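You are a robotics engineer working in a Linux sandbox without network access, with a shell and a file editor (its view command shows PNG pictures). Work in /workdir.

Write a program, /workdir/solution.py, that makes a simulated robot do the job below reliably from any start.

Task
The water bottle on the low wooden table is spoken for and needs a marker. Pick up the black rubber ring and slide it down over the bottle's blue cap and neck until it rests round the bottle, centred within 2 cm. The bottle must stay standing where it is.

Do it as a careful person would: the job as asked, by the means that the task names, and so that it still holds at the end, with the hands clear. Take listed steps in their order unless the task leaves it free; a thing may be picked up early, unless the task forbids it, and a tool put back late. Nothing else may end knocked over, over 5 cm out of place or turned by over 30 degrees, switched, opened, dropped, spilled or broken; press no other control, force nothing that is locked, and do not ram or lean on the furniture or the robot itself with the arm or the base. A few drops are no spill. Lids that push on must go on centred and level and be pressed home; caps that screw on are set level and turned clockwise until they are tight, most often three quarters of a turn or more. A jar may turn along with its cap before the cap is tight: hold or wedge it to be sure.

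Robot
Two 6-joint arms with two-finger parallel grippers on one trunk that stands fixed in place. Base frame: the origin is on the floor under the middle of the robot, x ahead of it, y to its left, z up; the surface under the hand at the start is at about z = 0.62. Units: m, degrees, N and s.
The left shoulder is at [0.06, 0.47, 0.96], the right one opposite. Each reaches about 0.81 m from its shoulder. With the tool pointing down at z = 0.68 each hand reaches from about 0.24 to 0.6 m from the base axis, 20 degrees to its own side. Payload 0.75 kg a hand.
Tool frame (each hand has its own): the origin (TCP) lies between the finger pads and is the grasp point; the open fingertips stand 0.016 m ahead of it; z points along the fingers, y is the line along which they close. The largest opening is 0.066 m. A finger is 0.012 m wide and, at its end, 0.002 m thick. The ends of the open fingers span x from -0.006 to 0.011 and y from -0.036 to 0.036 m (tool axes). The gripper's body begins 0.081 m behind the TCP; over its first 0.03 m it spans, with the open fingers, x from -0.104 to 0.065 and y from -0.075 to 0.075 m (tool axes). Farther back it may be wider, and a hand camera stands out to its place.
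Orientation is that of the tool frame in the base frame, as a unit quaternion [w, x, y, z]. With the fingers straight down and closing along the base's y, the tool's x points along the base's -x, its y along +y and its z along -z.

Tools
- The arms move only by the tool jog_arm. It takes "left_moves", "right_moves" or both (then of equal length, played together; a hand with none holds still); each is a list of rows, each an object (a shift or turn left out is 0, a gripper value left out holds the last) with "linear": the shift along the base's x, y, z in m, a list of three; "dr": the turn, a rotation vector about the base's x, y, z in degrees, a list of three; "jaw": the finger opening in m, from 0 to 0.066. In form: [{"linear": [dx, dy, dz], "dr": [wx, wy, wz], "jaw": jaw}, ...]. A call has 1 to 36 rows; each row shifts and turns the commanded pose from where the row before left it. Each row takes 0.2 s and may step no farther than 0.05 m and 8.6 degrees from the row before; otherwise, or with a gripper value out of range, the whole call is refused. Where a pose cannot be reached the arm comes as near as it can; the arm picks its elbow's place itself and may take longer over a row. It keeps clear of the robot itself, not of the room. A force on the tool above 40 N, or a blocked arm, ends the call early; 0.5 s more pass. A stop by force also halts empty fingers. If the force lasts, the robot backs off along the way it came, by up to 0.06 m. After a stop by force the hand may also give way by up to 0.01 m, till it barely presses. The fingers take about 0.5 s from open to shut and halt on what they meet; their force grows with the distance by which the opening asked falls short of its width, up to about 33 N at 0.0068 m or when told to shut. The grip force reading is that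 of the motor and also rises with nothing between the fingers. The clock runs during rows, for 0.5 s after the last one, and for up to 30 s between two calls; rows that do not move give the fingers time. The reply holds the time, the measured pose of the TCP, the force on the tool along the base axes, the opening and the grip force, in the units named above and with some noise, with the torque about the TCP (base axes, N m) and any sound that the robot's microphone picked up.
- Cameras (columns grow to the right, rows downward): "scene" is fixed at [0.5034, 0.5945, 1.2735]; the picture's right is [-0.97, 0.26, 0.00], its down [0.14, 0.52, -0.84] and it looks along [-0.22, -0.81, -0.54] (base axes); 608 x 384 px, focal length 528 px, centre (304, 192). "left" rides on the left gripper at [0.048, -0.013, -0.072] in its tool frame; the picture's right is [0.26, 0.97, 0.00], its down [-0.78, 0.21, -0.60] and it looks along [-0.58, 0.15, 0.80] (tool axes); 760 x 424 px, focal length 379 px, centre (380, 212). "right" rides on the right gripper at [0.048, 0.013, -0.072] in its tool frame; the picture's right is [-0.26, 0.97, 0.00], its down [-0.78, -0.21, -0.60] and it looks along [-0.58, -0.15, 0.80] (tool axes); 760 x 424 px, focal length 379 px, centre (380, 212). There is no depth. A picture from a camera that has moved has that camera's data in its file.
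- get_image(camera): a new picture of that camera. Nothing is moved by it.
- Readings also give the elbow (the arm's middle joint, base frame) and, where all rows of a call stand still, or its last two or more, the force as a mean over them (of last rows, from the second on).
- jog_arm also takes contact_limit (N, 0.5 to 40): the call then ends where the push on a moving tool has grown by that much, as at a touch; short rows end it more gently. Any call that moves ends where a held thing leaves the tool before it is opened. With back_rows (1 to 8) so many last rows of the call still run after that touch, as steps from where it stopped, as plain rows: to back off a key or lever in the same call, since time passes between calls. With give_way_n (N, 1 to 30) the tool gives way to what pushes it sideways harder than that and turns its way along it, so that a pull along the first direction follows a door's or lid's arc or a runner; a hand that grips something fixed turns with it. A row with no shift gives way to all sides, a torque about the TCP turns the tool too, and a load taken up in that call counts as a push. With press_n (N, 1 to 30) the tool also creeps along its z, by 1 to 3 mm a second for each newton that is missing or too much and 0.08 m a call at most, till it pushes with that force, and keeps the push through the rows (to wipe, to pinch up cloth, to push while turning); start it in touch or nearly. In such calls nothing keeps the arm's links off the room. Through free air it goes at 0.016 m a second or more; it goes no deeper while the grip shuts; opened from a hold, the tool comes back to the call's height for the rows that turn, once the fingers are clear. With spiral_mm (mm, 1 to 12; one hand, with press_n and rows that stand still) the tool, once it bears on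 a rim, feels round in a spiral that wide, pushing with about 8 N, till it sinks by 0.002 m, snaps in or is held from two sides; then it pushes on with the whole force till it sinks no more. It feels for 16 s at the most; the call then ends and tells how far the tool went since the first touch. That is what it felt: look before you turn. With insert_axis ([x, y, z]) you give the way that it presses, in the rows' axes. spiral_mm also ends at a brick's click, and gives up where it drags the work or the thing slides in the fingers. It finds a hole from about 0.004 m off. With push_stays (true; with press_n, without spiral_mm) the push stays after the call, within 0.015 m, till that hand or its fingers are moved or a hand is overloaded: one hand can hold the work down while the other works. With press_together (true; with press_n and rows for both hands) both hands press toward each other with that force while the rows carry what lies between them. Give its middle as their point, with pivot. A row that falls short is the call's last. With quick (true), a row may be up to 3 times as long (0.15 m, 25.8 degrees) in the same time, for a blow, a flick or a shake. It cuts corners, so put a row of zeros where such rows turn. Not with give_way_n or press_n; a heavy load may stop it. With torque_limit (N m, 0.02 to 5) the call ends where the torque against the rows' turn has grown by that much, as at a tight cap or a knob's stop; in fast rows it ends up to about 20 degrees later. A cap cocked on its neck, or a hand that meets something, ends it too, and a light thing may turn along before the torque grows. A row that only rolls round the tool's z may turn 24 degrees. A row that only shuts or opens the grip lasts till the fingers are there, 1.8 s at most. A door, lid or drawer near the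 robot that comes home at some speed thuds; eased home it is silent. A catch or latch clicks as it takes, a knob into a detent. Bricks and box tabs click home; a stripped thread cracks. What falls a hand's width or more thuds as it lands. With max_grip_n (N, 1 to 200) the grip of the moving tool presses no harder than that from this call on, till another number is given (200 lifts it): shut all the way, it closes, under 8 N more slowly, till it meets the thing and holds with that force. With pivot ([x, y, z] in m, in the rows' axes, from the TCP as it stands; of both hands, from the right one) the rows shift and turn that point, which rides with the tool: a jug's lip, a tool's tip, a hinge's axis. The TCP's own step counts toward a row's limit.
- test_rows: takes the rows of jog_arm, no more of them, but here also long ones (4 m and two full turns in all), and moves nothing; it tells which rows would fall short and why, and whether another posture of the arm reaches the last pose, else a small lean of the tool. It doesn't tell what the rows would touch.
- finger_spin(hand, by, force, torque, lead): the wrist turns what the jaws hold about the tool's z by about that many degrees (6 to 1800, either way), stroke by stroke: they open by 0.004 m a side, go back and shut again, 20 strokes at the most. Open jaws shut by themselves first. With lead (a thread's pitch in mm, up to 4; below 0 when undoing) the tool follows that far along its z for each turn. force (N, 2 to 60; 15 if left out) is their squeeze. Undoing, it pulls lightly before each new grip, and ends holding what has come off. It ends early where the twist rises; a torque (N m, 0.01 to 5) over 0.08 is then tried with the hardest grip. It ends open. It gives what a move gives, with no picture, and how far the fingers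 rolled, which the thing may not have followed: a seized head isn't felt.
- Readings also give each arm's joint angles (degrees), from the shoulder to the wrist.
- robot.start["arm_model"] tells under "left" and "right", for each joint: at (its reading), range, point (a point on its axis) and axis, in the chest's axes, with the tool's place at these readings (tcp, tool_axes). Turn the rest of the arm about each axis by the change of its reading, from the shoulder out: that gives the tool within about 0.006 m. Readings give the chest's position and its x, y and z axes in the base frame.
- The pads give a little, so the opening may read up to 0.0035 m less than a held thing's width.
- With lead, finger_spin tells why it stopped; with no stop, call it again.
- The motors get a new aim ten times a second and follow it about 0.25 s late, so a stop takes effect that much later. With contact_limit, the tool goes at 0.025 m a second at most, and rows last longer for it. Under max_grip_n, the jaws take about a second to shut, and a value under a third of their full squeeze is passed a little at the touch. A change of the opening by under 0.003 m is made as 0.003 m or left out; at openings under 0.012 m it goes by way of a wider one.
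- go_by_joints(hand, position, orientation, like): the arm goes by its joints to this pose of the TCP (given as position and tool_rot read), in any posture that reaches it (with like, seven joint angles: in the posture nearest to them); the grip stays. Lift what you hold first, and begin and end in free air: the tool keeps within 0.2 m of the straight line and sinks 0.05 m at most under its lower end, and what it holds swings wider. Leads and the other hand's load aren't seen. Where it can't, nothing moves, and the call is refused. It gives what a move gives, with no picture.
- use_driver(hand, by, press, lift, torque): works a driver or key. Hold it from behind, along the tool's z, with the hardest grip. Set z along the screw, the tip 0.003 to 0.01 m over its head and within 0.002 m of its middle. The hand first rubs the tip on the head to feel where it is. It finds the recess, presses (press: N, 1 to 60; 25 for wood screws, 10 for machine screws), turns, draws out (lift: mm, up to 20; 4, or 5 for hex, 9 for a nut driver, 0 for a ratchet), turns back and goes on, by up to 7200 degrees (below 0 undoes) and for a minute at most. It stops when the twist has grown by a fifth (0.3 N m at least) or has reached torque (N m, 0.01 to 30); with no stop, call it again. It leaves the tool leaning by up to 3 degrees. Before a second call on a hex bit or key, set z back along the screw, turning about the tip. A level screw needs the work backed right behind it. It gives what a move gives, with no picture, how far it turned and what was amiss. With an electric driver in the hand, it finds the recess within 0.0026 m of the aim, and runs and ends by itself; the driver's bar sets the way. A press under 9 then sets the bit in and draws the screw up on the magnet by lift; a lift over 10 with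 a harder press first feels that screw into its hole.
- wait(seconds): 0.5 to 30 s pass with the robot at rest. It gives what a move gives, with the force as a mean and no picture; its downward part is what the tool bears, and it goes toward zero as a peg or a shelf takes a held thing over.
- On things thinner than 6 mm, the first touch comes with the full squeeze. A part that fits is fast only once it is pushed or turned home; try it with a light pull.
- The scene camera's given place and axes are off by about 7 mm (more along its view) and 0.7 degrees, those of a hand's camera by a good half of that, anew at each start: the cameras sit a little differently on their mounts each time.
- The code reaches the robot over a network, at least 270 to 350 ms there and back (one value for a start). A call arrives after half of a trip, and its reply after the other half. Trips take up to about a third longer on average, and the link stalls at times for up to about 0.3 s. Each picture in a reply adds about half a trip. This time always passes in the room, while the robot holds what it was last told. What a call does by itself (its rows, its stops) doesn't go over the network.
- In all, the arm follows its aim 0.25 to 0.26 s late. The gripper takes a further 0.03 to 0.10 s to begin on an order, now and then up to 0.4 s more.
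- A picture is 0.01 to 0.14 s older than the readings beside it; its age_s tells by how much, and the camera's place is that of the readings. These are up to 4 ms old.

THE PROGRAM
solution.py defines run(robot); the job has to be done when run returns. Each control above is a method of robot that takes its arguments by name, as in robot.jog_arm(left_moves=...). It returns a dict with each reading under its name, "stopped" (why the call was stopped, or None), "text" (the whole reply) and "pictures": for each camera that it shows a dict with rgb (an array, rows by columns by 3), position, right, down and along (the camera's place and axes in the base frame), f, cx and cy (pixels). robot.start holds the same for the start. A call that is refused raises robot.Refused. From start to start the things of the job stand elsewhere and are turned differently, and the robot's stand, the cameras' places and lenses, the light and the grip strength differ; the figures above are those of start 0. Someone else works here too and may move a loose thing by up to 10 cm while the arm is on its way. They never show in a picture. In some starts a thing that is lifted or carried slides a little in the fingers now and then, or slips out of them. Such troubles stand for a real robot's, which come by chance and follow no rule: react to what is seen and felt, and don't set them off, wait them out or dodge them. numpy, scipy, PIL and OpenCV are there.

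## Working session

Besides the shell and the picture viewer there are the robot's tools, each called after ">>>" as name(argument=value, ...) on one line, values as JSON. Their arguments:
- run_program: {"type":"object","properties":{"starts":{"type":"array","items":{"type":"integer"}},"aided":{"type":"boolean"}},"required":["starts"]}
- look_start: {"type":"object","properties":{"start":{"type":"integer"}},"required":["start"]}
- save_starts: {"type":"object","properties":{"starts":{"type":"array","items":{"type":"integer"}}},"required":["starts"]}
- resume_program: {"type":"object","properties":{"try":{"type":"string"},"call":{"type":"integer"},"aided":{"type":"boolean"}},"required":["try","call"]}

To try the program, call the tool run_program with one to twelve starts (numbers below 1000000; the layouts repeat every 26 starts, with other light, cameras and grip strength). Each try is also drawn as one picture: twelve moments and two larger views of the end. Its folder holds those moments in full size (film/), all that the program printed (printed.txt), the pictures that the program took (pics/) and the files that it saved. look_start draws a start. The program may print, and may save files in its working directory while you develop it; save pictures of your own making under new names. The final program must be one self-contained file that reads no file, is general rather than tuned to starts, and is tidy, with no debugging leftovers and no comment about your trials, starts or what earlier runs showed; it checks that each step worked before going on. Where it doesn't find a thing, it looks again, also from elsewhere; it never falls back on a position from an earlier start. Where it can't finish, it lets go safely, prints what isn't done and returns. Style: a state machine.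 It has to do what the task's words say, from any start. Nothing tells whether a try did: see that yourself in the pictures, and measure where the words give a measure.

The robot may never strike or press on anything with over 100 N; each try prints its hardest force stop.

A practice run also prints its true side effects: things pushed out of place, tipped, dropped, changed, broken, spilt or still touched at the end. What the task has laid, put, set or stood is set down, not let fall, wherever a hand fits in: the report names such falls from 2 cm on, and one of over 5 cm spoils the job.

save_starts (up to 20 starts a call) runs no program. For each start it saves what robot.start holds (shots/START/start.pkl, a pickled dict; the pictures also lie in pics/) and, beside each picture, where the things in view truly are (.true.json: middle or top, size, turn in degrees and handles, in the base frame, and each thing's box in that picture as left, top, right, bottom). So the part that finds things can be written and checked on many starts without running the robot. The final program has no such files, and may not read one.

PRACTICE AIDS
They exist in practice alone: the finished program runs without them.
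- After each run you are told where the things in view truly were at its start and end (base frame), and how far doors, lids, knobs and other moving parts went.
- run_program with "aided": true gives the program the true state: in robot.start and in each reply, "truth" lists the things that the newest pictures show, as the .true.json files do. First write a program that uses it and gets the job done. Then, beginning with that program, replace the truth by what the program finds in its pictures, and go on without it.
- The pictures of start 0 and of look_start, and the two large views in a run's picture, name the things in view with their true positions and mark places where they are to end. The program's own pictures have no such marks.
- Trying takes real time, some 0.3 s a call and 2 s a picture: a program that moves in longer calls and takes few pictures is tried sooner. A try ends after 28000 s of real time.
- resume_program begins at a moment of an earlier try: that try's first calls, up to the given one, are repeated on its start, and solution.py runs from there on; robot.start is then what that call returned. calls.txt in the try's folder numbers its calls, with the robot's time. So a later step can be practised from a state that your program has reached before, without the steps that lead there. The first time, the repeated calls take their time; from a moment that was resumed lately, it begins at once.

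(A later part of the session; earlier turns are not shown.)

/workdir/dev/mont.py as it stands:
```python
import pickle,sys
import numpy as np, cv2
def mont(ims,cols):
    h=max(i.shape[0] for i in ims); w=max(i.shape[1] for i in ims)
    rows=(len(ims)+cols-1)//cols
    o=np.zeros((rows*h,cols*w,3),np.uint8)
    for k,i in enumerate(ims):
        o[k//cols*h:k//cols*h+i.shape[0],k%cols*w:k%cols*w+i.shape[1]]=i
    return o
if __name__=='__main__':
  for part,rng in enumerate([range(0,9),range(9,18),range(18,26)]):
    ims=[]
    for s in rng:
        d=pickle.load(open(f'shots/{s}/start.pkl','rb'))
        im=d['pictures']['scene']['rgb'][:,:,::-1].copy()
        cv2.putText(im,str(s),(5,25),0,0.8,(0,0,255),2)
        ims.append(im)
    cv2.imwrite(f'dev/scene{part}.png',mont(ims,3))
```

View /workdir/dev/scene0.png

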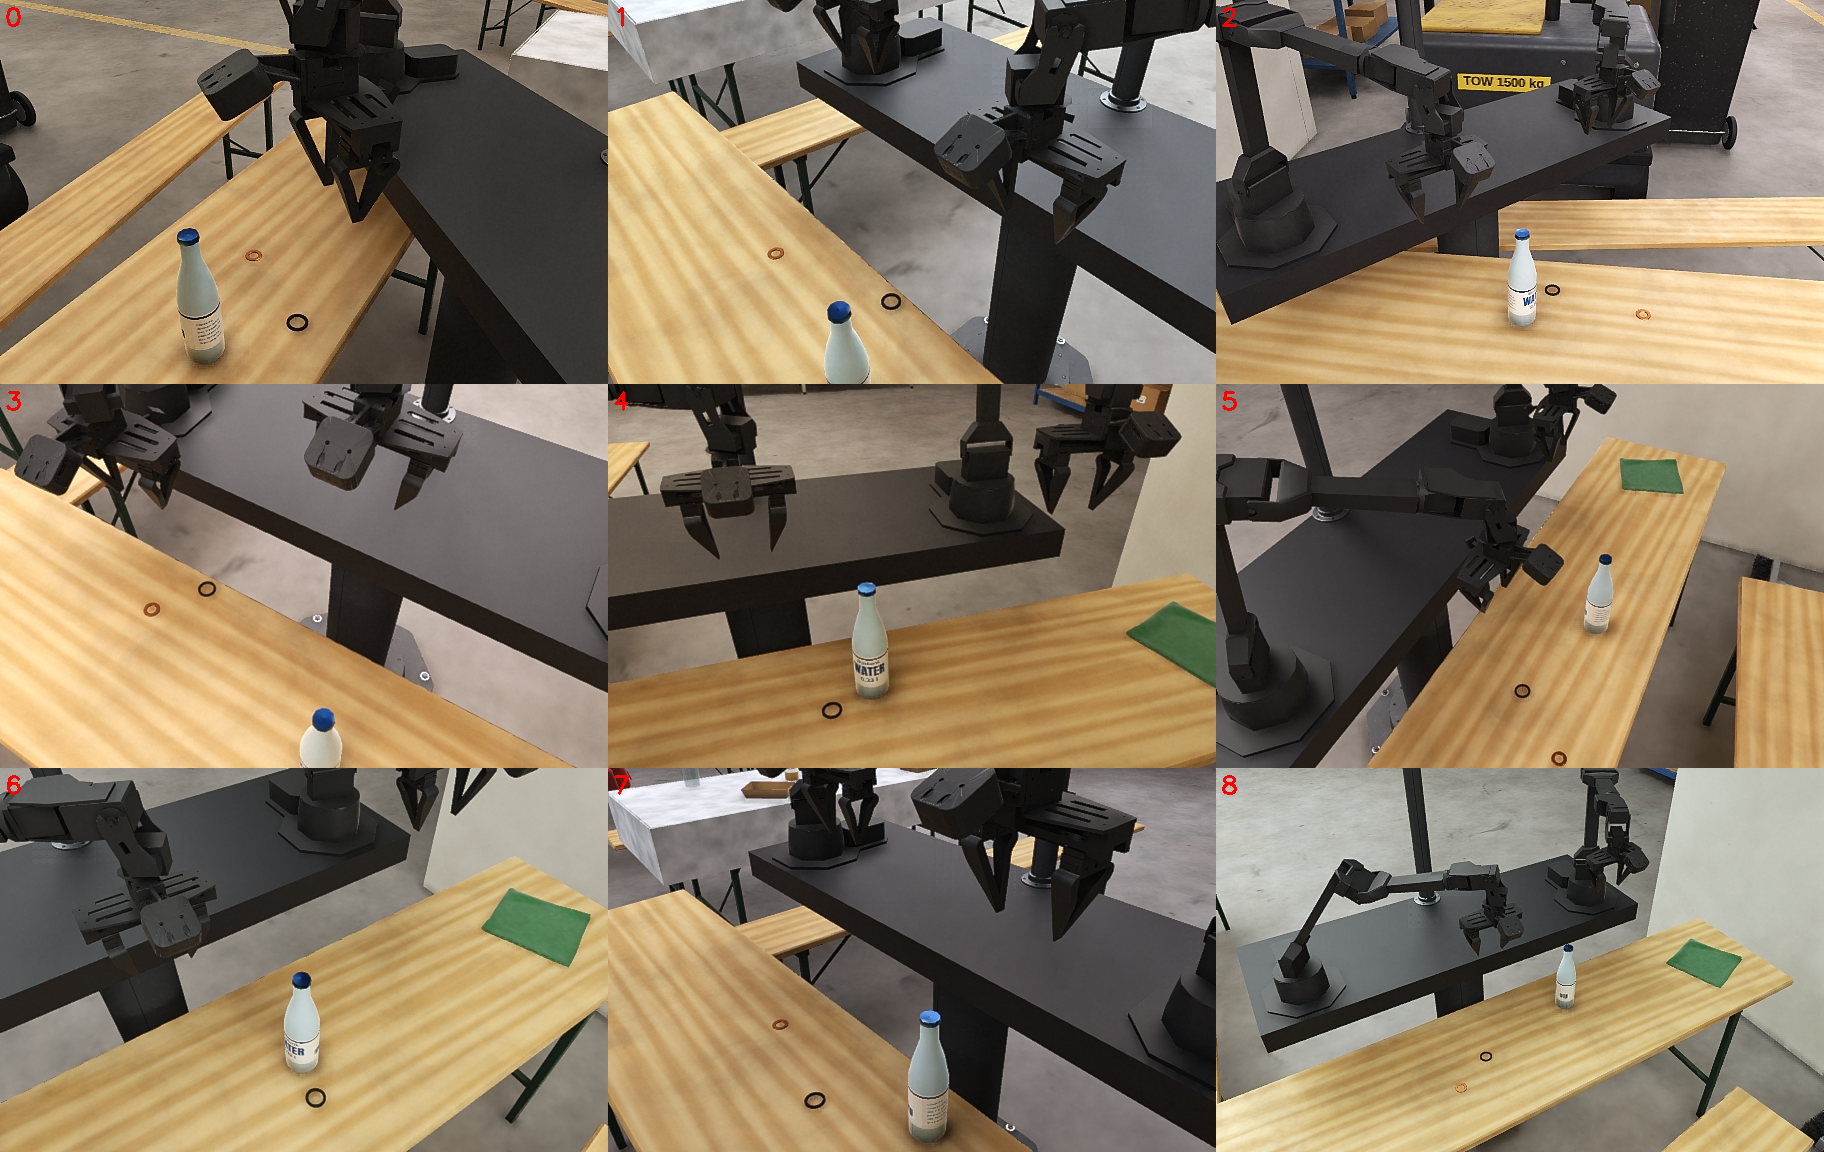

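View /workdir/dev/scene1.png

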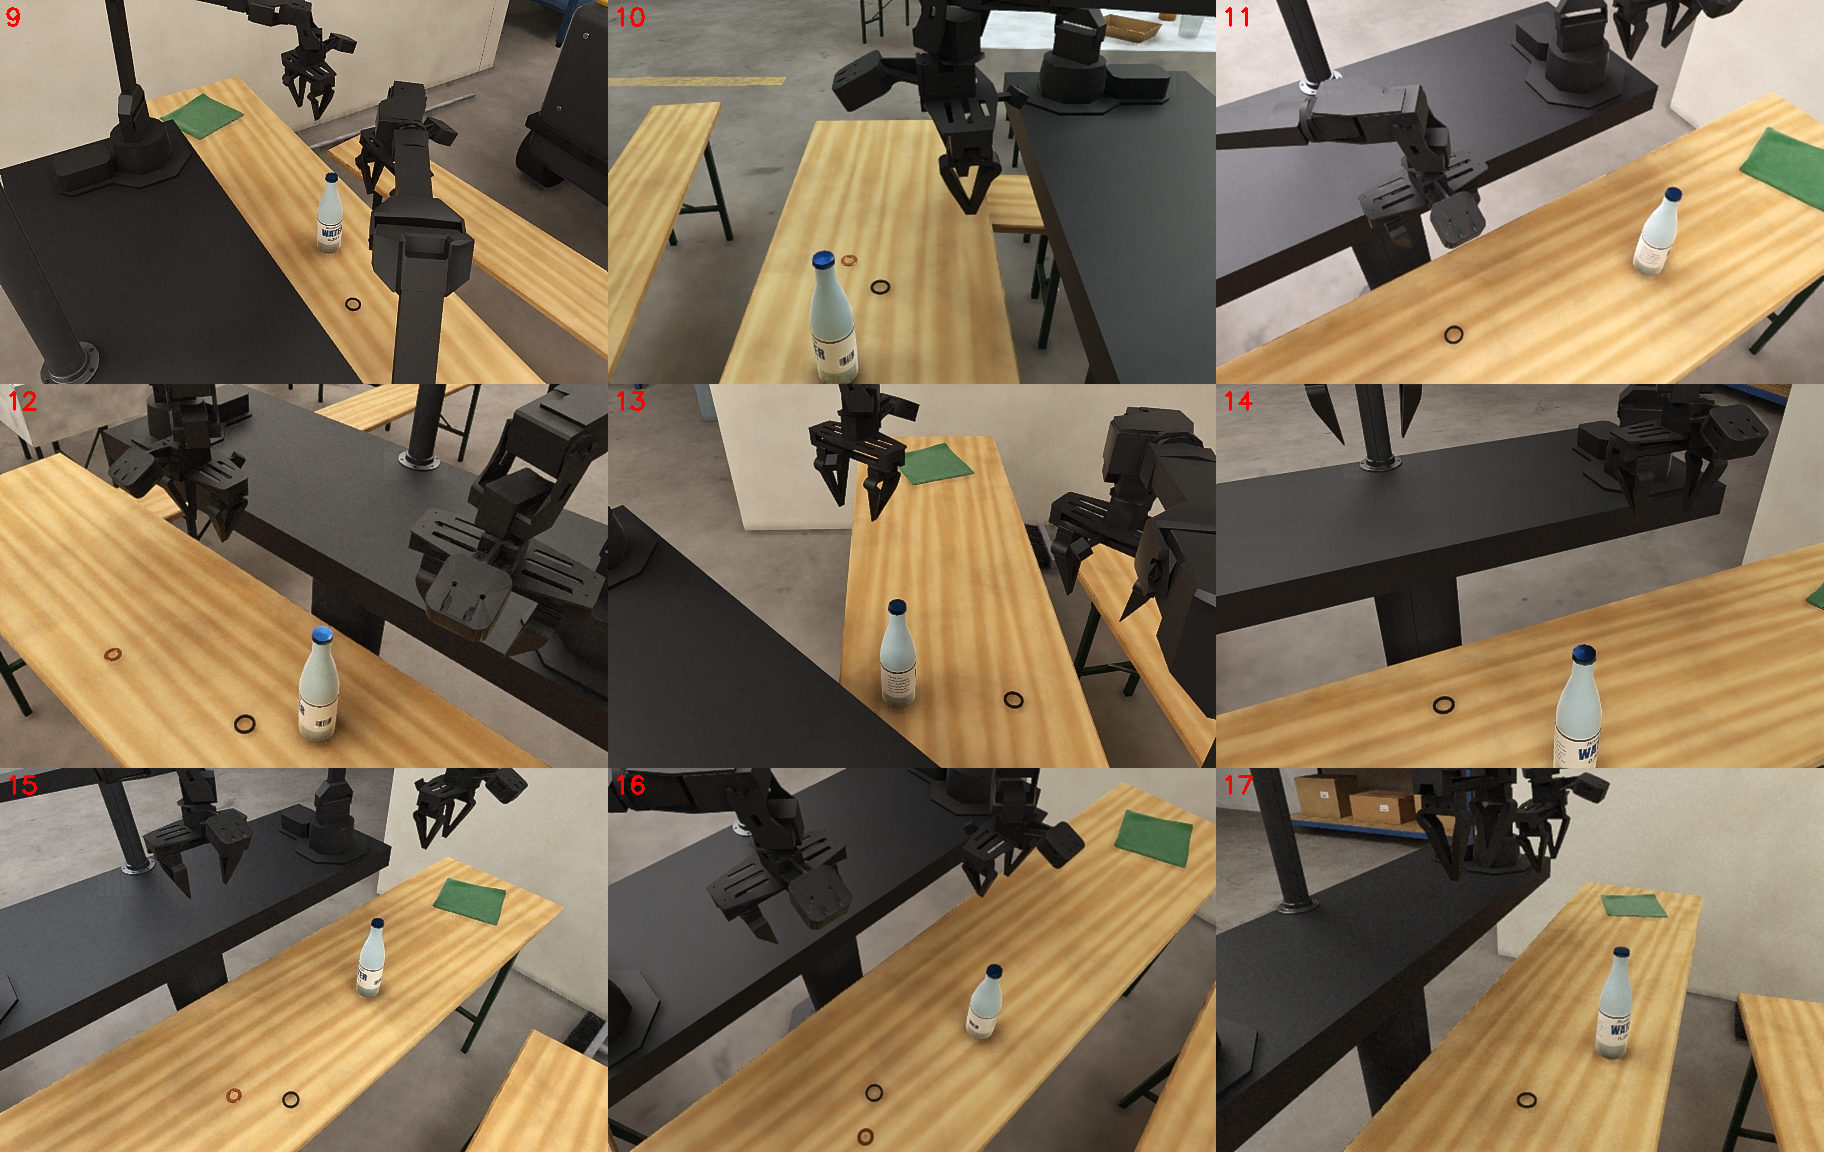

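View /workdir/dev/scene2.png

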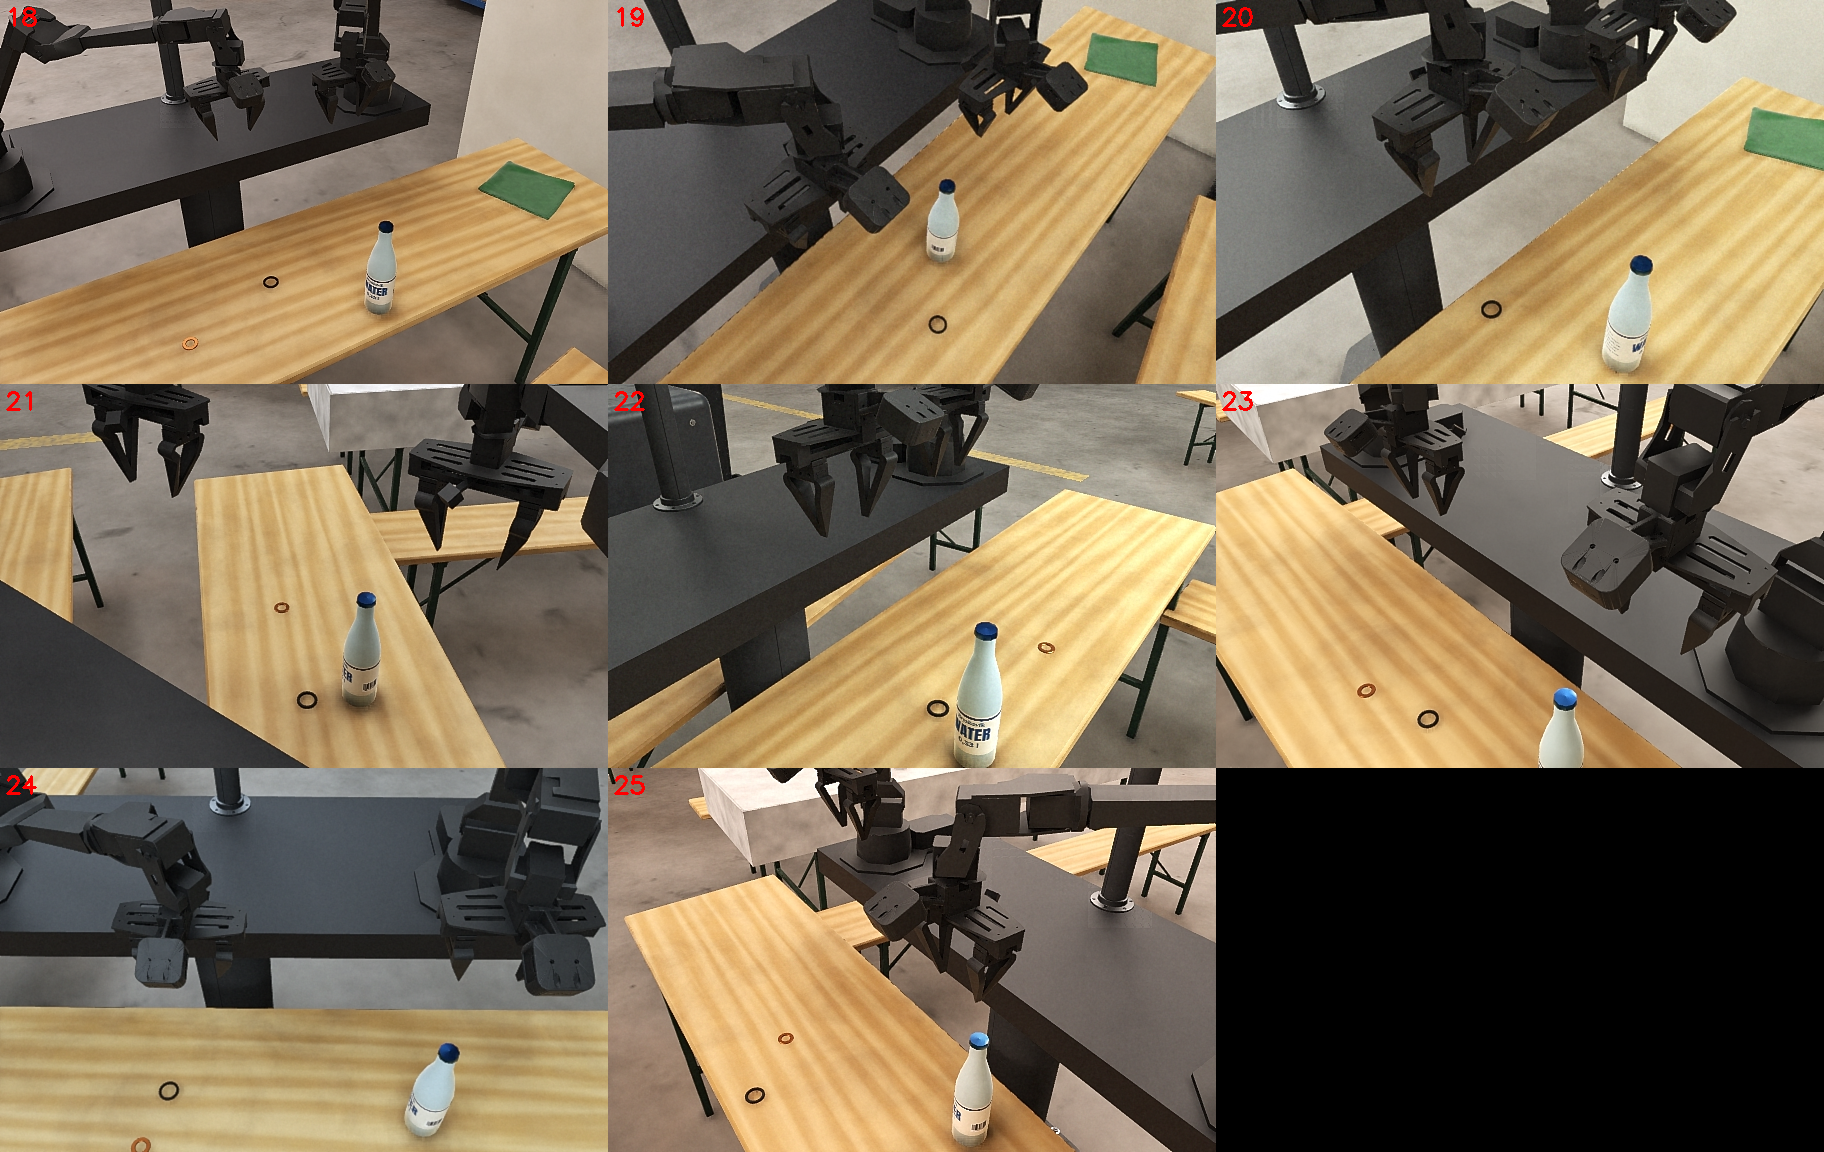

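```bash
cd /workdir; cat > dev/z.py <<'E'
import pickle,json,sys
import numpy as np, cv2
sys.path.insert(0,'dev')
from mont import mont
def proj(p,X):
    d=np.array(X)-p['position']; z=d@p['along']
    return np.array([p['cx']+p['f']*(d@p['right'])/z,p['cy']+p['f']*(d@p['down'])/z]),z
ims=[]
for s in [0,1,3,7,12,14,22,23,24]:
    d=pickle.load(open(f'shots/{s}/start.pkl','rb'))
    t=json.load(open(f'shots/{s}/pics/000_scene.true.json'))['things']
    p=d['pictures']['scene']
    for th in t[:2]:
        c=list(th['centre']); 
        if 'bottle' in th['name']: c[2]=0.835
        uv,z=proj(p,c)
        sc=z/p['f']*1000/ 0.2  # 0.2 mm per px
        M=np.array([[sc,0,150-sc*uv[0]],[0,sc,150-sc*uv[1]]])
        im=cv2.warpAffine(p['rgb'][:,:,::-1],M,(300,300),flags=cv2.INTER_CUBIC)
        for k in range(0,300,25): cv2.line(im,(k,0),(k,8),(0,0,255))
        ims.append(im)
cv2.imwrite('dev/z.png',mont(ims,6))
E
python3 dev/z.py
```

```text
(no output)
```

View /workdir/dev/z.png

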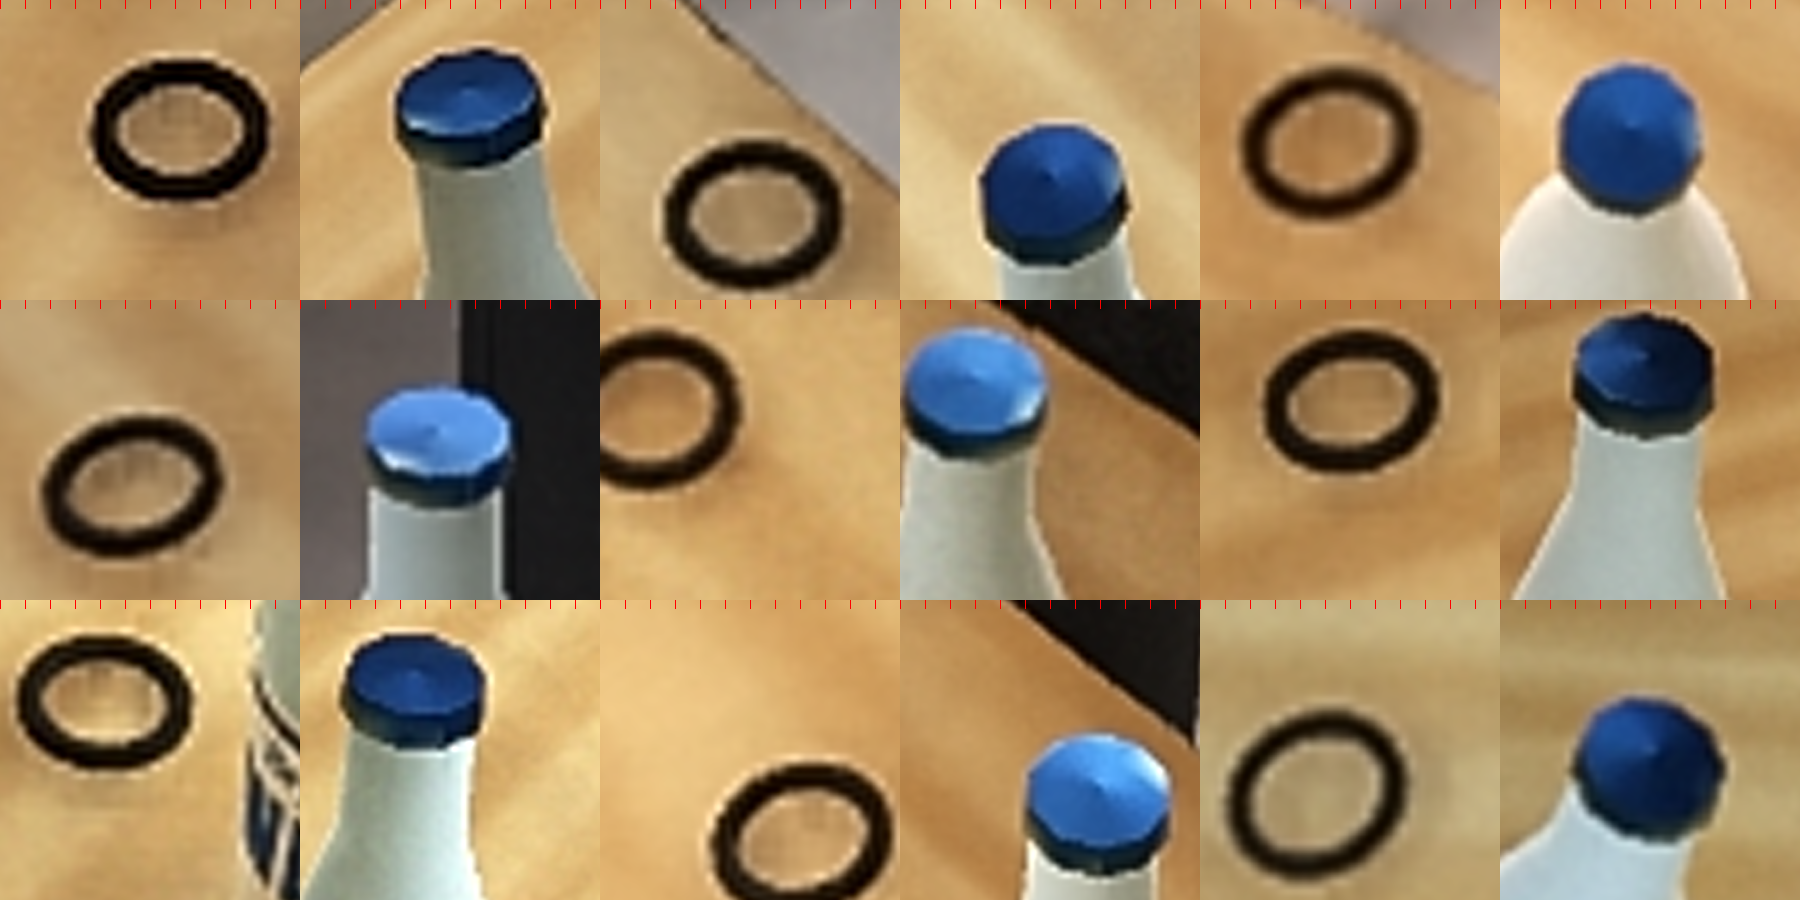

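```bash
cd /workdir; cat > dev/lib0.py <<'E'
import numpy as np, cv2, time, pickle, json
from scipy.spatial.transform import Rotation as Rot
np.set_printoptions(precision=4, suppress=True, linewidth=200)
DOWN = np.diag([-1.0, 1.0, -1.0])
def qR(q): return Rot.from_quat([q[1], q[2], q[3], q[0]]).as_matrix()
def rv(v): return Rot.from_rotvec(np.radians(v)).as_matrix()
def rlog(R): return np.degrees(Rot.from_matrix(R).as_rotvec())
def ori(yaw, tilt=0.0):
    return rv([0, 0, yaw]) @ rv([0, -tilt, 0]) @ DOWN
class H:
    def __init__(s, robot, side):
        s.robot, s.side = robot, side
        s.r = robot.start
        s.cp, s.cR = s.p.copy(), s.R.copy()
        s.log = []
    @property
    def p(s): return np.array(s.r[s.side + '_position'])
    @property
    def R(s): return qR(s.r[s.side + '_tool_rot'])
    def truth(s, name):
        for t in s.r.get('truth', []):
            if name in t['name']: return t
    def show(s, tag=''):
        r = s.r; k = s.side
        print(tag, 't', r['clock'], 'p', s.p, 'cmd-p', (s.cp - s.p) * 1000, 'dR', rlog(s.cR @ s.R.T).round(1), 'F', r[k + '_ft_force'], 'op', r[k + '_opening'], 'g', r[k + '_grasp_force'], 'stop', r['stopped'], list(r.get('pictures', {})))
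        for n in ('ring', 'bottle'):
            t = s.truth(n)
            if t: print('      ', n, t['centre'], t['size'], 'tilt', t['tilt'], 'yaw', t['yaw'], t['foot_top_z'])
    def rows(s, rows, **kw):
        s.r = s.robot.jog_arm(**{s.side + '_moves': rows}, **kw)
        return s.r
    def go(s, p=None, R=None, step=0.03, jaw=None, hold=0, **kw):
        p = s.cp if p is None else np.array(p, float); R = s.cR if R is None else R
        d = p - s.cp; w = rlog(R @ s.cR.T)
        n = int(max(1, np.ceil(np.linalg.norm(d) / step), np.ceil(np.linalg.norm(w) / 7)))
        row = {'linear': (d / n).tolist(), 'dr': (w / n).tolist()}
        if jaw is not None: row['jaw'] = jaw
        s.cp, s.cR = p, R
        return s.rows([row] * n + [{'linear': [0, 0, 0]}] * hold, **kw)
    def pic(s, cam):
        r = s.robot.get_image(camera=cam)
        s.r = {**s.r, **r}
        return r['pictures'][cam]
E
cat > dev/e1.py <<'E'
def run(robot):
    h = H(robot, 'left')
    print(robot.start.get('truth'))
    ring = np.array(h.truth('ring')['centre'])
    h.show('start')
    t=time.time()
    h.go([ring[0], ring[1]+0.12, 0.95], ori(-40))
    print(time.time()-t, h.r['text'], list(h.r))
    h.show('a')
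    h.go(hold=3); h.show('hold')
    h.go([ring[0], ring[1], 0.80]); h.show('b')
    r = robot.get_image(camera='left'); print(r['text'], list(r))
    h.go([ring[0], ring[1], 0.72]); h.show('c')
    h.pic('left')
    h.go([ring[0], ring[1], 0.68], jaw=0.046); h.show('d')
    h.pic('left')
    h.go([ring[0], ring[1], 0.66]); h.show('e')
    h.pic('left'); h.pic('scene')
    for i in range(4):
        h.go(h.cp+[0.002,0,0]); h.show('x+')
    for i in range(4):
        h.go(h.cp+[-0.002,0,0]); h.show('x-')
    print(robot.test_rows(left_moves=[{'linear':[0.3,0,0]}]))
E
cat dev/lib0.py dev/e1.py > solution.py
```

```text
(no output)
```

>>> run_program(starts=[11], aided=true)

```text
start 11: the program ran to its end; ended at 22 s after 20 calls; force stops 0; side effects: none; picture: runs/003_start11/film.png
truly, at the start (base frame, m): rubber sealing ring middle [0.346, 0.005, 0.623], turned 155.0 degrees; water bottle middle [0.42, 0.41, 0.733], turned 156.0 degrees; copper washer middle [0.46, -0.076, 0.622], turned 90.0 degrees
truly, at the end (base frame, m): rubber sealing ring middle [0.346, 0.005, 0.623], turned 155.0 degrees; water bottle middle [0.42, 0.41, 0.733], turned 156.0 degrees; copper washer middle [0.46, -0.076, 0.622], turned 90.0 degrees
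0.005, 0.623] [0.036, 0.036, 0.005] tilt 0 yaw 155.0 [0.62, 0.625]
       bottle [0.42, 0.41, 0.733] [0.06, 0.057, 0.227] tilt 0 yaw 156.0 [0.62, 0.847]
x+ t 16.6 p [0.3604 0.12   0.9449] cmd-p [  -6.4 -115.  -284.9] dR [ 0.5  1.1 -0.8] F [-14.0, 27.2, 6.6] op 0.0461 g 0.1 stop None []
       ring [0.346, 0.005, 0.623] [0.036, 0.036, 0.005] tilt 0 yaw 155.0 [0.62, 0.625]
       bottle [0.42, 0.41, 0.733] [0.06, 0.057, 0.227] tilt 0 yaw 156.0 [0.62, 0.847]
x- t 17.7 p [0.3605 0.1201 0.9448] cmd-p [  -8.5 -115.1 -284.8] dR [ 0.5  1.1 -0.8] F [-5.1, 17.7, 10.6] op 0.0461 g 0.1 stop None []
       ring [0.346, 0.005, 0.623] [0.036, 0.036, 0.005] tilt 0 yaw 155.0 [0.62, 0.625]
       bottle [0.42, 0.41, 0.733] [0.06, 0.057, 0.227] tilt 0 yaw 156.0 [0.62, 0.847]
x- t 18.8 p [0.3605 0.1201 0.9448] cmd-p [ -10.5 -115.1 -284.8] dR [ 0.5  1.1 -0.8] F [2.0, 10.5, 13.4] op 0.0461 g 0.1 stop None []
       ring [0.346, 0.005, 0.623] [0.036, 0.036, 0.005] tilt 0 yaw 155.0 [0.62, 0.625]
       bottle [0.42, 0.41, 0.733] [0.06, 0.057, 0.227] tilt 0 yaw 156.0 [0.62, 0.847]
x- t 19.9 p [0.3601 0.1203 0.9444] cmd-p [ -12.1 -115.3 -284.4] dR [ 0.5  1.1 -1.1] F [6.2, 6.9, 16.4] op 0.0461 g 0.0 stop None []
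       ring [0.346, 0.005, 0.623] [0.036, 0.036, 0.005] tilt 0 yaw 155.0 [0.62, 0.625]
       bottle [0.42, 0.41, 0.733] [0.06, 0.057, 0.227] tilt 0 yaw 156.0 [0.62, 0.847]
x- t 21.0 p [0.3593 0.1206 0.9431] cmd-p [ -13.3 -115.6 -283.1] dR [ 0.4  1.  -1.5] F [9.3, 5.1, 16.7] op 0.0461 g 0.0 stop None []
       ring [0.346, 0.005, 0.623] [0.036, 0.036, 0.005] tilt 0 yaw 155.0 [0.62, 0.625]
       bottle [0.42, 0.41, 0.733] [0.06, 0.057, 0.227] tilt 0 yaw 156.0 [0.62, 0.847]
{'stopped': None, 'text': 'left hand would fall short: row 1 (row 1: the arm would meet the other arm; short by 0.291 m and 0.0 degrees; no clear posture reaches the last pose from here)', 'left hand would fall short': 'row 1 (row 1: the arm would meet the other arm; short by 0.291 m and 0.0 degrees; no clear posture reaches the last pose from here)', 'truth': [{'name': 'rubber sealing ring', 'centre': [0.346, 0.005, 0.623], 'size': [0.036, 0.036, 0.005], 'yaw': 155.0, 'tilt': 0, 'foot_top_z': [0.62, 0.625]}, {'name': 'water bottle', 'centre': [0.42, 0.41, 0.733], 'size': [0.06, 0.057, 0.227], 'yaw': 156.0, 'tilt': 0, 'foot_top_z': [0.62, 0.847]}, {'name': 'copper washer', 'centre': [0.46, -0.076, 0.622], 'size': [0.032, 0.032, 0.003], 'yaw': 90.0, 'tilt': 0, 'foot_top_z': [0.62, 0.623]}], 'pictures': {}}
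```

```bash
cd /workdir; ls -R runs/003_start11 | head -60; cat runs/003_start11/calls.txt | cut -c1-250; grep -v -e '^       ' runs/003_start11/printed.txt | cut -c1-400
```

```text
runs/003_start11:
calls.txt
film
film.png
pics
printed.txt
solution.py

runs/003_start11/film:
00_0s.png
01_0s.png
02_6s.png
03_6s.png
04_11s.png
05_11s.png
06_12s.png
07_12s.png
08_18s.png
09_18s.png
10_22s.png
11_22s.png

runs/003_start11/pics:
000_left.json
000_left.png
000_right.json
000_right.png
000_scene.json
000_scene.png
005_left.json
005_left.png
007_left.json
007_left.png
009_left.json
009_left.png
012_left.json
012_left.png
013_scene.json
013_scene.png
1 2.9 s jog_arm
2 4.6 s jog_arm
3 5.7 s jog_arm
4 6.1 s get_image
5 7.4 s jog_arm
6 7.8 s get_image
7 9.6 s jog_arm
8 10.0 s get_image
9 11.2 s jog_arm
10 11.6 s get_image
11 12.2 s get_image
12 13.4 s jog_arm
13 14.5 s jog_arm
14 15.6 s jog_arm
15 16.6 s jog_arm
16 17.7 s jog_arm
17 18.8 s jog_arm
18 19.9 s jog_arm
19 21.0 s jog_arm
20 21.4 s test_rows
[{'name': 'rubber sealing ring', 'centre': [0.346, 0.005, 0.623], 'size': [0.036, 0.036, 0.005], 'yaw': 155.0, 'tilt': 0, 'foot_top_z': [0.62, 0.625]}, {'name': 'water bottle', 'centre': [0.42, 0.41, 0.733], 'size': [0.06, 0.057, 0.227], 'yaw': 156.0, 'tilt': 0, 'foot_top_z': [0.62, 0.847]}, {'name': 'copper washer', 'centre': [0.46, -0.076, 0.622], 'size': [0.032, 0.032, 0.003], 'yaw': 90.0, 'til
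start t 0.0 p [0.2974 0.4078 1.0657] cmd-p [0. 0. 0.] dR [0. 0. 0.] F [-0.8, -0.6, 0.4] op 0.0659 g 0.0 stop None ['scene', 'right', 'left']
3.2293107509613037 clock: 2.9
left_position: [0.3475, 0.1309, 0.9513]
left_tool_rot: [0.0, 0.335, 0.942, 0.002]
left_ft_force: [-10.6, 16.5, -1.1]
left_ft_torque: [-0.57, -0.01, 0.01]
left_opening: 0.0659
left_grasp_force: 0.0
left_joint angles: [49.8, 19.0, 0.0, 85.2, -0.2, 75.9, 10.6]
left_elbow: [0.159, 0.353, 1.2242]
right_position: [0.3572, 0.0006, 0.9528]
right_tool_rot: [-0.003, 0.002, 1.0, -0.009]
right_ft_force: [1.4, -1.0, 0.2]
right_ft_torque: [0.59, -0.08, 0.05]
right_opening: 0.0659
right_grasp_force: 0.0
right_joint angles: [57.8, 47.8, 0.0, 35.4, -0.2, 97.8, 58.0]
right_elbow: [0.2001, -0.2482, 1.117]
left joints allow a turn about the tool's z of: [180.0, -160.0]
chest position: [0.0, -0.0, 0.9601]
chest axes: [[1.0, 0.0, 0.0], [0.0, 1.0, 0.0], [0.0, 0.0, 1.0]] ['stopped', 'text', 'clock', 'left_position', 'left_tool_rot', 'left_ft_force', 'left_ft_torque', 'left_opening', 'left_grasp_force', 'left_joint angles', 'left_elbow', 'right_position', 'right_tool_rot', 'right_ft_force', 'right_ft_torque', 'right_opening', 'right_grasp_force', 'right_joint angles', 'right_elbow', "left joints allow 
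a t 2.9 p [0.3475 0.1309 0.9513] cmd-p [-1.5 -5.9 -1.3] dR [-0.2  0.1 -0.8] F [-10.6, 16.5, -1.1] op 0.0659 g 0.0 stop None []
hold t 4.6 p [0.348  0.1302 0.9514] cmd-p [-2.  -5.2 -1.4] dR [ 0.   0.1 -0.4] F [-12.0, 19.1, -1.4] op 0.0659 g 0.1 stop None []
b t 5.7 p [0.3541 0.1233 0.945 ] cmd-p [  -8.1 -118.3 -145. ] dR [ 0.6  0.7 -1.2] F [-8.9, 25.6, 10.4] op 0.0659 g 0.0 stop None []
taken ['stopped', 'text', 'taken', 'truth', 'pictures']
c t 7.4 p [0.3543 0.1231 0.945 ] cmd-p [  -8.3 -118.1 -225. ] dR [ 0.7  0.9 -1.2] F [-9.4, 26.1, 9.8] op 0.0659 g 0.0 stop None []
d t 9.6 p [0.3561 0.1223 0.9446] cmd-p [ -10.1 -117.3 -264.6] dR [ 0.6  1.  -1.3] F [-9.5, 28.4, 8.3] op 0.0461 g 0.0 stop None []
e t 11.2 p [0.3561 0.1223 0.9446] cmd-p [ -10.1 -117.3 -284.6] dR [ 0.6  1.  -1.3] F [-10.6, 27.3, 7.6] op 0.0461 g 0.0 stop None []
x+ t 13.4 p [0.3572 0.1214 0.9446] cmd-p [  -9.2 -116.4 -284.6] dR [ 0.6  1.3 -1.3] F [-11.2, 30.0, 7.9] op 0.0461 g 0.0 stop None []
x+ t 14.5 p [0.3579 0.1209 0.9447] cmd-p [  -7.9 -115.9 -284.7] dR [ 0.5  1.1 -1.3] F [-12.8, 27.8, 7.3] op 0.0461 g 0.0 stop None []
x+ t 15.6 p [0.3589 0.1206 0.9448] cmd-p [  -6.9 -115.6 -284.8] dR [ 0.5  1.1 -1.1] F [-12.3, 27.2, 7.3] op 0.0461 g 0.0 stop None []
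x+ t 16.6 p [0.3604 0.12   0.9449] cmd-p [  -6.4 -115.  -284.9] dR [ 0.5  1.1 -0.8] F [-14.0, 27.2, 6.6] op 0.0461 g 0.1 stop None []
x- t 17.7 p [0.3605 0.1201 0.9448] cmd-p [  -8.5 -115.1 -284.8] dR [ 0.5  1.1 -0.8] F [-5.1, 17.7, 10.6] op 0.0461 g 0.1 stop None []
x- t 18.8 p [0.3605 0.1201 0.9448] cmd-p [ -10.5 -115.1 -284.8] dR [ 0.5  1.1 -0.8] F [2.0, 10.5, 13.4] op 0.0461 g 0.1 stop None []
x- t 19.9 p [0.3601 0.1203 0.9444] cmd-p [ -12.1 -115.3 -284.4] dR [ 0.5  1.1 -1.1] F [6.2, 6.9, 16.4] op 0.0461 g 0.0 stop None []
x- t 21.0 p [0.3593 0.1206 0.9431] cmd-p [ -13.3 -115.6 -283.1] dR [ 0.4  1.  -1.5] F [9.3, 5.1, 16.7] op 0.0461 g 0.0 stop None []
{'stopped': None, 'text': 'left hand would fall short: row 1 (row 1: the arm would meet the other arm; short by 0.291 m and 0.0 degrees; no clear posture reaches the last pose from here)', 'left hand would fall short': 'row 1 (row 1: the arm would meet the other arm; short by 0.291 m and 0.0 degrees; no clear posture reaches the last pose from here)', 'truth': [{'name': 'rubber sealing ring', 'cen
```

View /workdir/runs/003_start11/film.png

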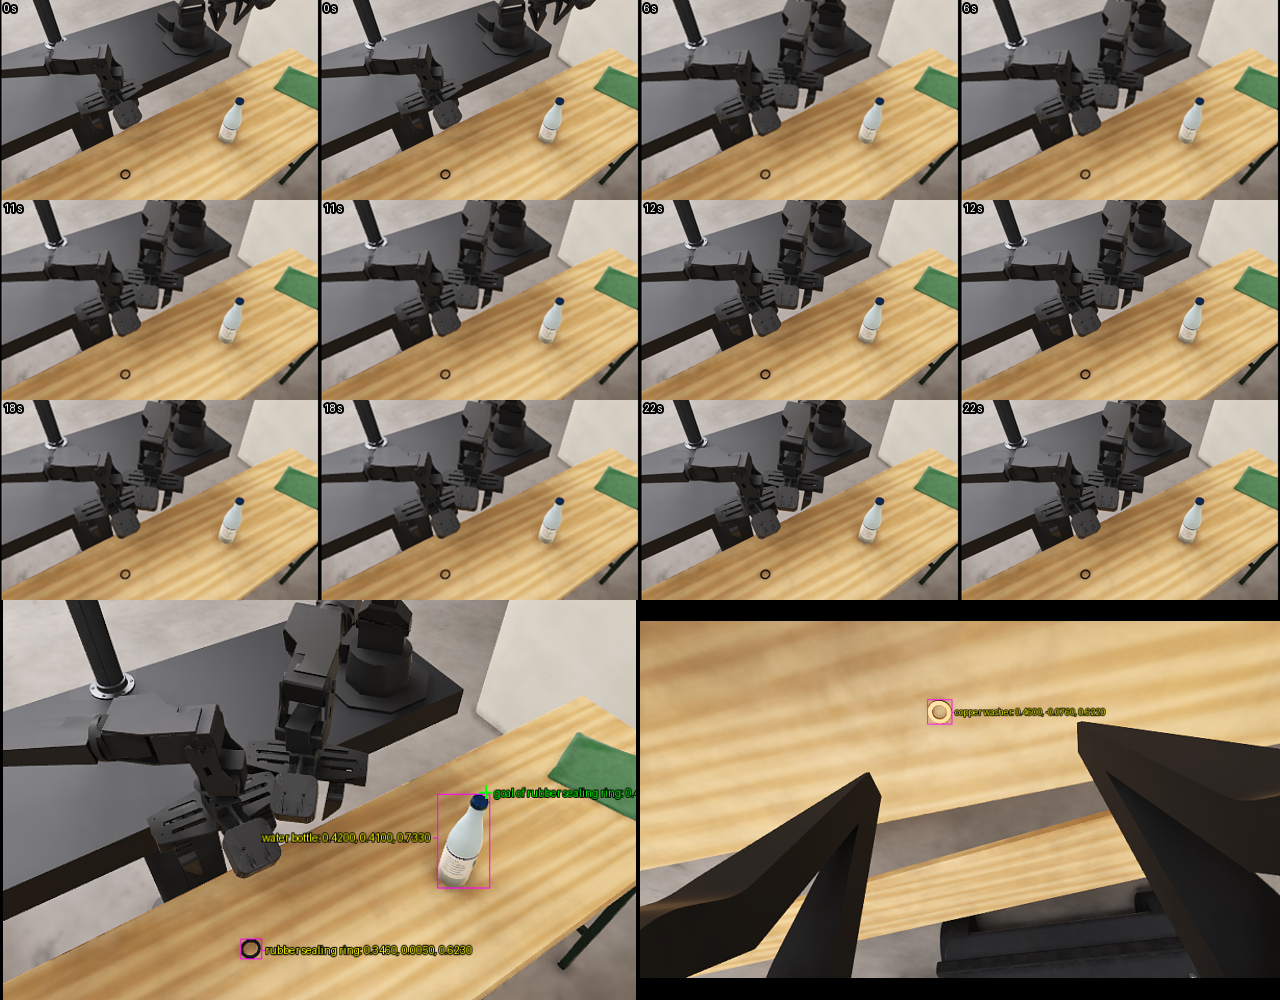

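```bash
cd /workdir; cat > dev/e1.py <<'E'
def run(robot):
    o = H(robot, 'right')
    o.go([0.35,-0.42,1.02], ori(0)); o.show('park')
    h = H(robot, 'left'); h.r = o.r
    ring = np.array(h.truth('ring')['centre'])
    h.go([ring[0], ring[1]+0.05, 0.95], ori(-40))
    h.show('a')
    h.go(hold=3); h.show('hold')
    h.go([ring[0], ring[1], 0.80]); h.show('b')
    h.pic('left')
    h.go([ring[0], ring[1], 0.72]); h.show('c')
    h.pic('left')
    h.go([ring[0], ring[1], 0.68], jaw=0.046); h.show('d')
    h.pic('left')
    h.go([ring[0], ring[1], 0.66]); h.show('e')
    h.pic('left'); h.pic('scene')
    for i in range(5):
        h.go(h.cp+[0.002,0,0]); h.show('x+')
    for i in range(5):
        h.go(h.cp+[-0.002,0,0]); h.show('x-')
    for i in range(5):
        h.go(h.cp+[0,0,0.002]); h.show('z+')
    for i in range(5):
        h.go(h.cp+[0,0,-0.002]); h.show('z-')
    h.pic('left')
E
sed -i "s/        for n in ('ring', 'bottle'):/        for n in (('ring', 'bottle') if tr else ()):/; s/def show(s, tag=''):/def show(s, tag='', tr=False):/; s/, list(r.get('pictures', {})))/)/" dev/lib0.py
cat dev/lib0.py dev/e1.py > solution.py
```

```text
(no output)
```

>>> run_program(starts=[11], aided=true)

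```text
start 11: the program ran to its end; ended at 41 s after 33 calls; force stops 0; side effects: none; picture: runs/004_start11/film.png
truly, at the start (base frame, m): rubber sealing ring middle [0.346, 0.005, 0.623], turned 155.0 degrees; water bottle middle [0.42, 0.41, 0.733], turned 156.0 degrees; copper washer middle [0.46, -0.076, 0.622], turned 90.0 degrees
truly, at the end (base frame, m): rubber sealing ring middle [0.346, 0.005, 0.623], turned 155.0 degrees; water bottle middle [0.42, 0.41, 0.733], turned 156.0 degrees; copper washer middle [0.46, -0.076, 0.622], turned 90.0 degrees
43 0.0104 0.6562] cmd-p [ 3.7 -5.4  3.8] dR [-0.4 -0.2 -0.1] F [-10.8, 16.9, 9.1] op 0.0461 g 0.1 stop None
x+ t 20.2 p [0.3457 0.0098 0.6565] cmd-p [ 4.3 -4.8  3.5] dR [-0.3 -0.1 -0. ] F [-12.5, 20.9, 8.4] op 0.0461 g 0.0 stop None
x+ t 21.3 p [0.3464 0.0098 0.656 ] cmd-p [ 5.6 -4.8  4. ] dR [-0.4 -0.1 -0. ] F [-13.9, 21.0, 8.5] op 0.0461 g 0.1 stop None
x+ t 22.3 p [0.3486 0.0102 0.6561] cmd-p [ 5.4 -5.2  3.9] dR [-0.4 -0.2 -0. ] F [-11.9, 19.1, 8.7] op 0.0461 g 0.1 stop None
x+ t 23.5 p [0.3509 0.0102 0.6566] cmd-p [ 5.1 -5.2  3.4] dR [-0.3 -0.1 -0.1] F [-13.8, 20.2, 8.7] op 0.0461 g 0.2 stop None
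x- t 24.6 p [0.3509 0.0103 0.6566] cmd-p [ 3.1 -5.3  3.4] dR [-0.3 -0.1 -0.1] F [-5.5, 8.2, 5.1] op 0.0461 g 0.1 stop None
x- t 25.6 p [0.3509 0.0103 0.6566] cmd-p [ 1.1 -5.3  3.4] dR [-0.3 -0.1 -0.1] F [-1.4, 3.2, 4.2] op 0.0461 g 0.2 stop None
x- t 26.7 p [0.3491 0.0094 0.6562] cmd-p [ 0.9 -4.4  3.8] dR [-0.3 -0.1 -0.1] F [5.6, -7.2, 1.7] op 0.0461 g 0.0 stop None
x- t 27.8 p [0.346  0.0117 0.653 ] cmd-p [ 2.  -6.7  7. ] dR [-0.6 -0.4 -0.1] F [7.3, -9.5, -0.4] op 0.0461 g 0.0 stop None
x- t 28.9 p [0.3446 0.0112 0.6524] cmd-p [ 1.4 -6.2  7.6] dR [-0.6 -0.4 -0.1] F [6.8, -10.0, -0.5] op 0.0461 g 0.1 stop None
z+ t 30.0 p [0.3428 0.0138 0.6503] cmd-p [ 3.2 -8.8 11.7] dR [-1.1 -0.6 -0.1] F [8.5, -13.2, -4.7] op 0.0461 g 0.0 stop None
z+ t 31.1 p [0.3422 0.0143 0.6501] cmd-p [ 3.8 -9.3 13.9] dR [-1.1 -0.6 -0.1] F [9.6, -14.2, -5.6] op 0.0461 g 0.0 stop None
z+ t 32.2 p [0.3415 0.0151 0.6491] cmd-p [  4.5 -10.1  16.9] dR [-1.2 -0.7 -0.1] F [9.6, -15.0, -8.6] op 0.0461 g 0.1 stop None
z+ t 33.3 p [0.3409 0.0161 0.6482] cmd-p [  5.1 -11.1  19.8] dR [-1.4 -0.8 -0.1] F [10.2, -17.1, -10.1] op 0.0461 g 0.1 stop None
z+ t 34.5 p [0.3398 0.0179 0.6473] cmd-p [  6.2 -12.9  22.7] dR [-1.6 -1.  -0.1] F [11.4, -17.8, -11.9] op 0.0461 g 0.0 stop None
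z- t 35.6 p [0.3397 0.018  0.6473] cmd-p [  6.3 -13.   20.7] dR [-1.7 -1.  -0.1] F [10.0, -16.2, -9.6] op 0.0461 g 0.0 stop None
z- t 36.7 p [0.3397 0.018  0.6473] cmd-p [  6.3 -13.   18.7] dR [-1.7 -1.  -0.1] F [3.1, -3.8, -5.9] op 0.0461 g 0.0 stop None
z- t 37.8 p [0.3397 0.0179 0.6473] cmd-p [  6.3 -12.9  16.7] dR [-1.7 -1.  -0.1] F [-0.3, 1.4, -2.3] op 0.0461 g 0.0 stop None
z- t 39.0 p [0.3398 0.0179 0.6473] cmd-p [  6.2 -12.9  14.7] dR [-1.7 -1.  -0.1] F [-2.4, 6.3, 0.6] op 0.0461 g 0.0 stop None
z- t 40.2 p [0.3401 0.0174 0.6474] cmd-p [  5.9 -12.4  12.6] dR [-1.5 -0.9 -0.1] F [-6.7, 12.3, 3.1] op 0.0461 g 0.1 stop None
```

```bash
cd /workdir; head -12 runs/004_start11/printed.txt; ls runs/004_start11/pics; cat > dev/m.py <<'E'
import sys,cv2
sys.path.insert(0,'/workdir/dev')
from mont import mont
cols=int(sys.argv[1]); ims=[]
for f in sys.argv[2:]:
    im=cv2.imread(f); cv2.putText(im,'/'.join(f.split('/')[-3::2]),(5,im.shape[0]-8),0,0.55,(0,255,255),1); ims.append(im)
cv2.imwrite('/workdir/dev/m.png',mont(ims,cols))
E
python3 dev/m.py 2 $(ls runs/004_start11/pics/*.png | tail -n +4)
```

```text
park t 3.7 p [ 0.3537 -0.4173  1.0267] cmd-p [-3.7 -2.7 -6.7] dR [-0.7 -0.5 -0.1] F [14.1, 2.7, 3.5] op 0.0659 g 0.0 stop None
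a t 7.3 p [0.3444 0.0582 0.9471] cmd-p [ 1.6 -3.2  2.9] dR [-0.3 -0.1 -0.5] F [-12.0, 17.4, -4.3] op 0.0659 g 0.1 stop None
hold t 9.0 p [0.3445 0.0581 0.9473] cmd-p [ 1.5 -3.1  2.7] dR [-0.3 -0.1 -0.3] F [-12.3, 17.5, -3.9] op 0.0659 g 0.1 stop None
b t 11.2 p [0.3434 0.0125 0.7963] cmd-p [ 2.6 -7.5  3.7] dR [-0.6 -0.3 -0. ] F [-10.3, 18.5, 3.1] op 0.0659 g 0.2 stop None
c t 13.3 p [0.3435 0.0127 0.7167] cmd-p [ 2.5 -7.7  3.3] dR [-0.5 -0.3 -0.1] F [-11.2, 18.6, 6.8] op 0.0659 g 0.0 stop None
d t 15.2 p [0.3429 0.0128 0.6769] cmd-p [ 3.1 -7.8  3.1] dR [-0.8 -0.5 -0.1] F [-10.1, 18.9, 8.0] op 0.0461 g 0.0 stop None
e t 16.8 p [0.3427 0.0129 0.657 ] cmd-p [ 3.3 -7.9  3. ] dR [-0.8 -0.5 -0.1] F [-9.9, 18.2, 9.3] op 0.0461 g 0.0 stop None
x+ t 19.1 p [0.3443 0.0104 0.6562] cmd-p [ 3.7 -5.4  3.8] dR [-0.4 -0.2 -0.1] F [-10.8, 16.9, 9.1] op 0.0461 g 0.1 stop None
x+ t 20.2 p [0.3457 0.0098 0.6565] cmd-p [ 4.3 -4.8  3.5] dR [-0.3 -0.1 -0. ] F [-12.5, 20.9, 8.4] op 0.0461 g 0.0 stop None
x+ t 21.3 p [0.3464 0.0098 0.656 ] cmd-p [ 5.6 -4.8  4. ] dR [-0.4 -0.1 -0. ] F [-13.9, 21.0, 8.5] op 0.0461 g 0.1 stop None
x+ t 22.3 p [0.3486 0.0102 0.6561] cmd-p [ 5.4 -5.2  3.9] dR [-0.4 -0.2 -0. ] F [-11.9, 19.1, 8.7] op 0.0461 g 0.1 stop None
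x+ t 23.5 p [0.3509 0.0102 0.6566] cmd-p [ 5.1 -5.2  3.4] dR [-0.3 -0.1 -0.1] F [-13.8, 20.2, 8.7] op 0.0461 g 0.2 stop None
000_left.json
000_left.png
000_right.json
000_right.png
000_scene.json
000_scene.png
006_left.json
006_left.png
009_left.json
009_left.png
011_left.json
011_left.png
013_left.json
013_left.png
014_scene.json
014_scene.png
039_left.json
039_left.png
```

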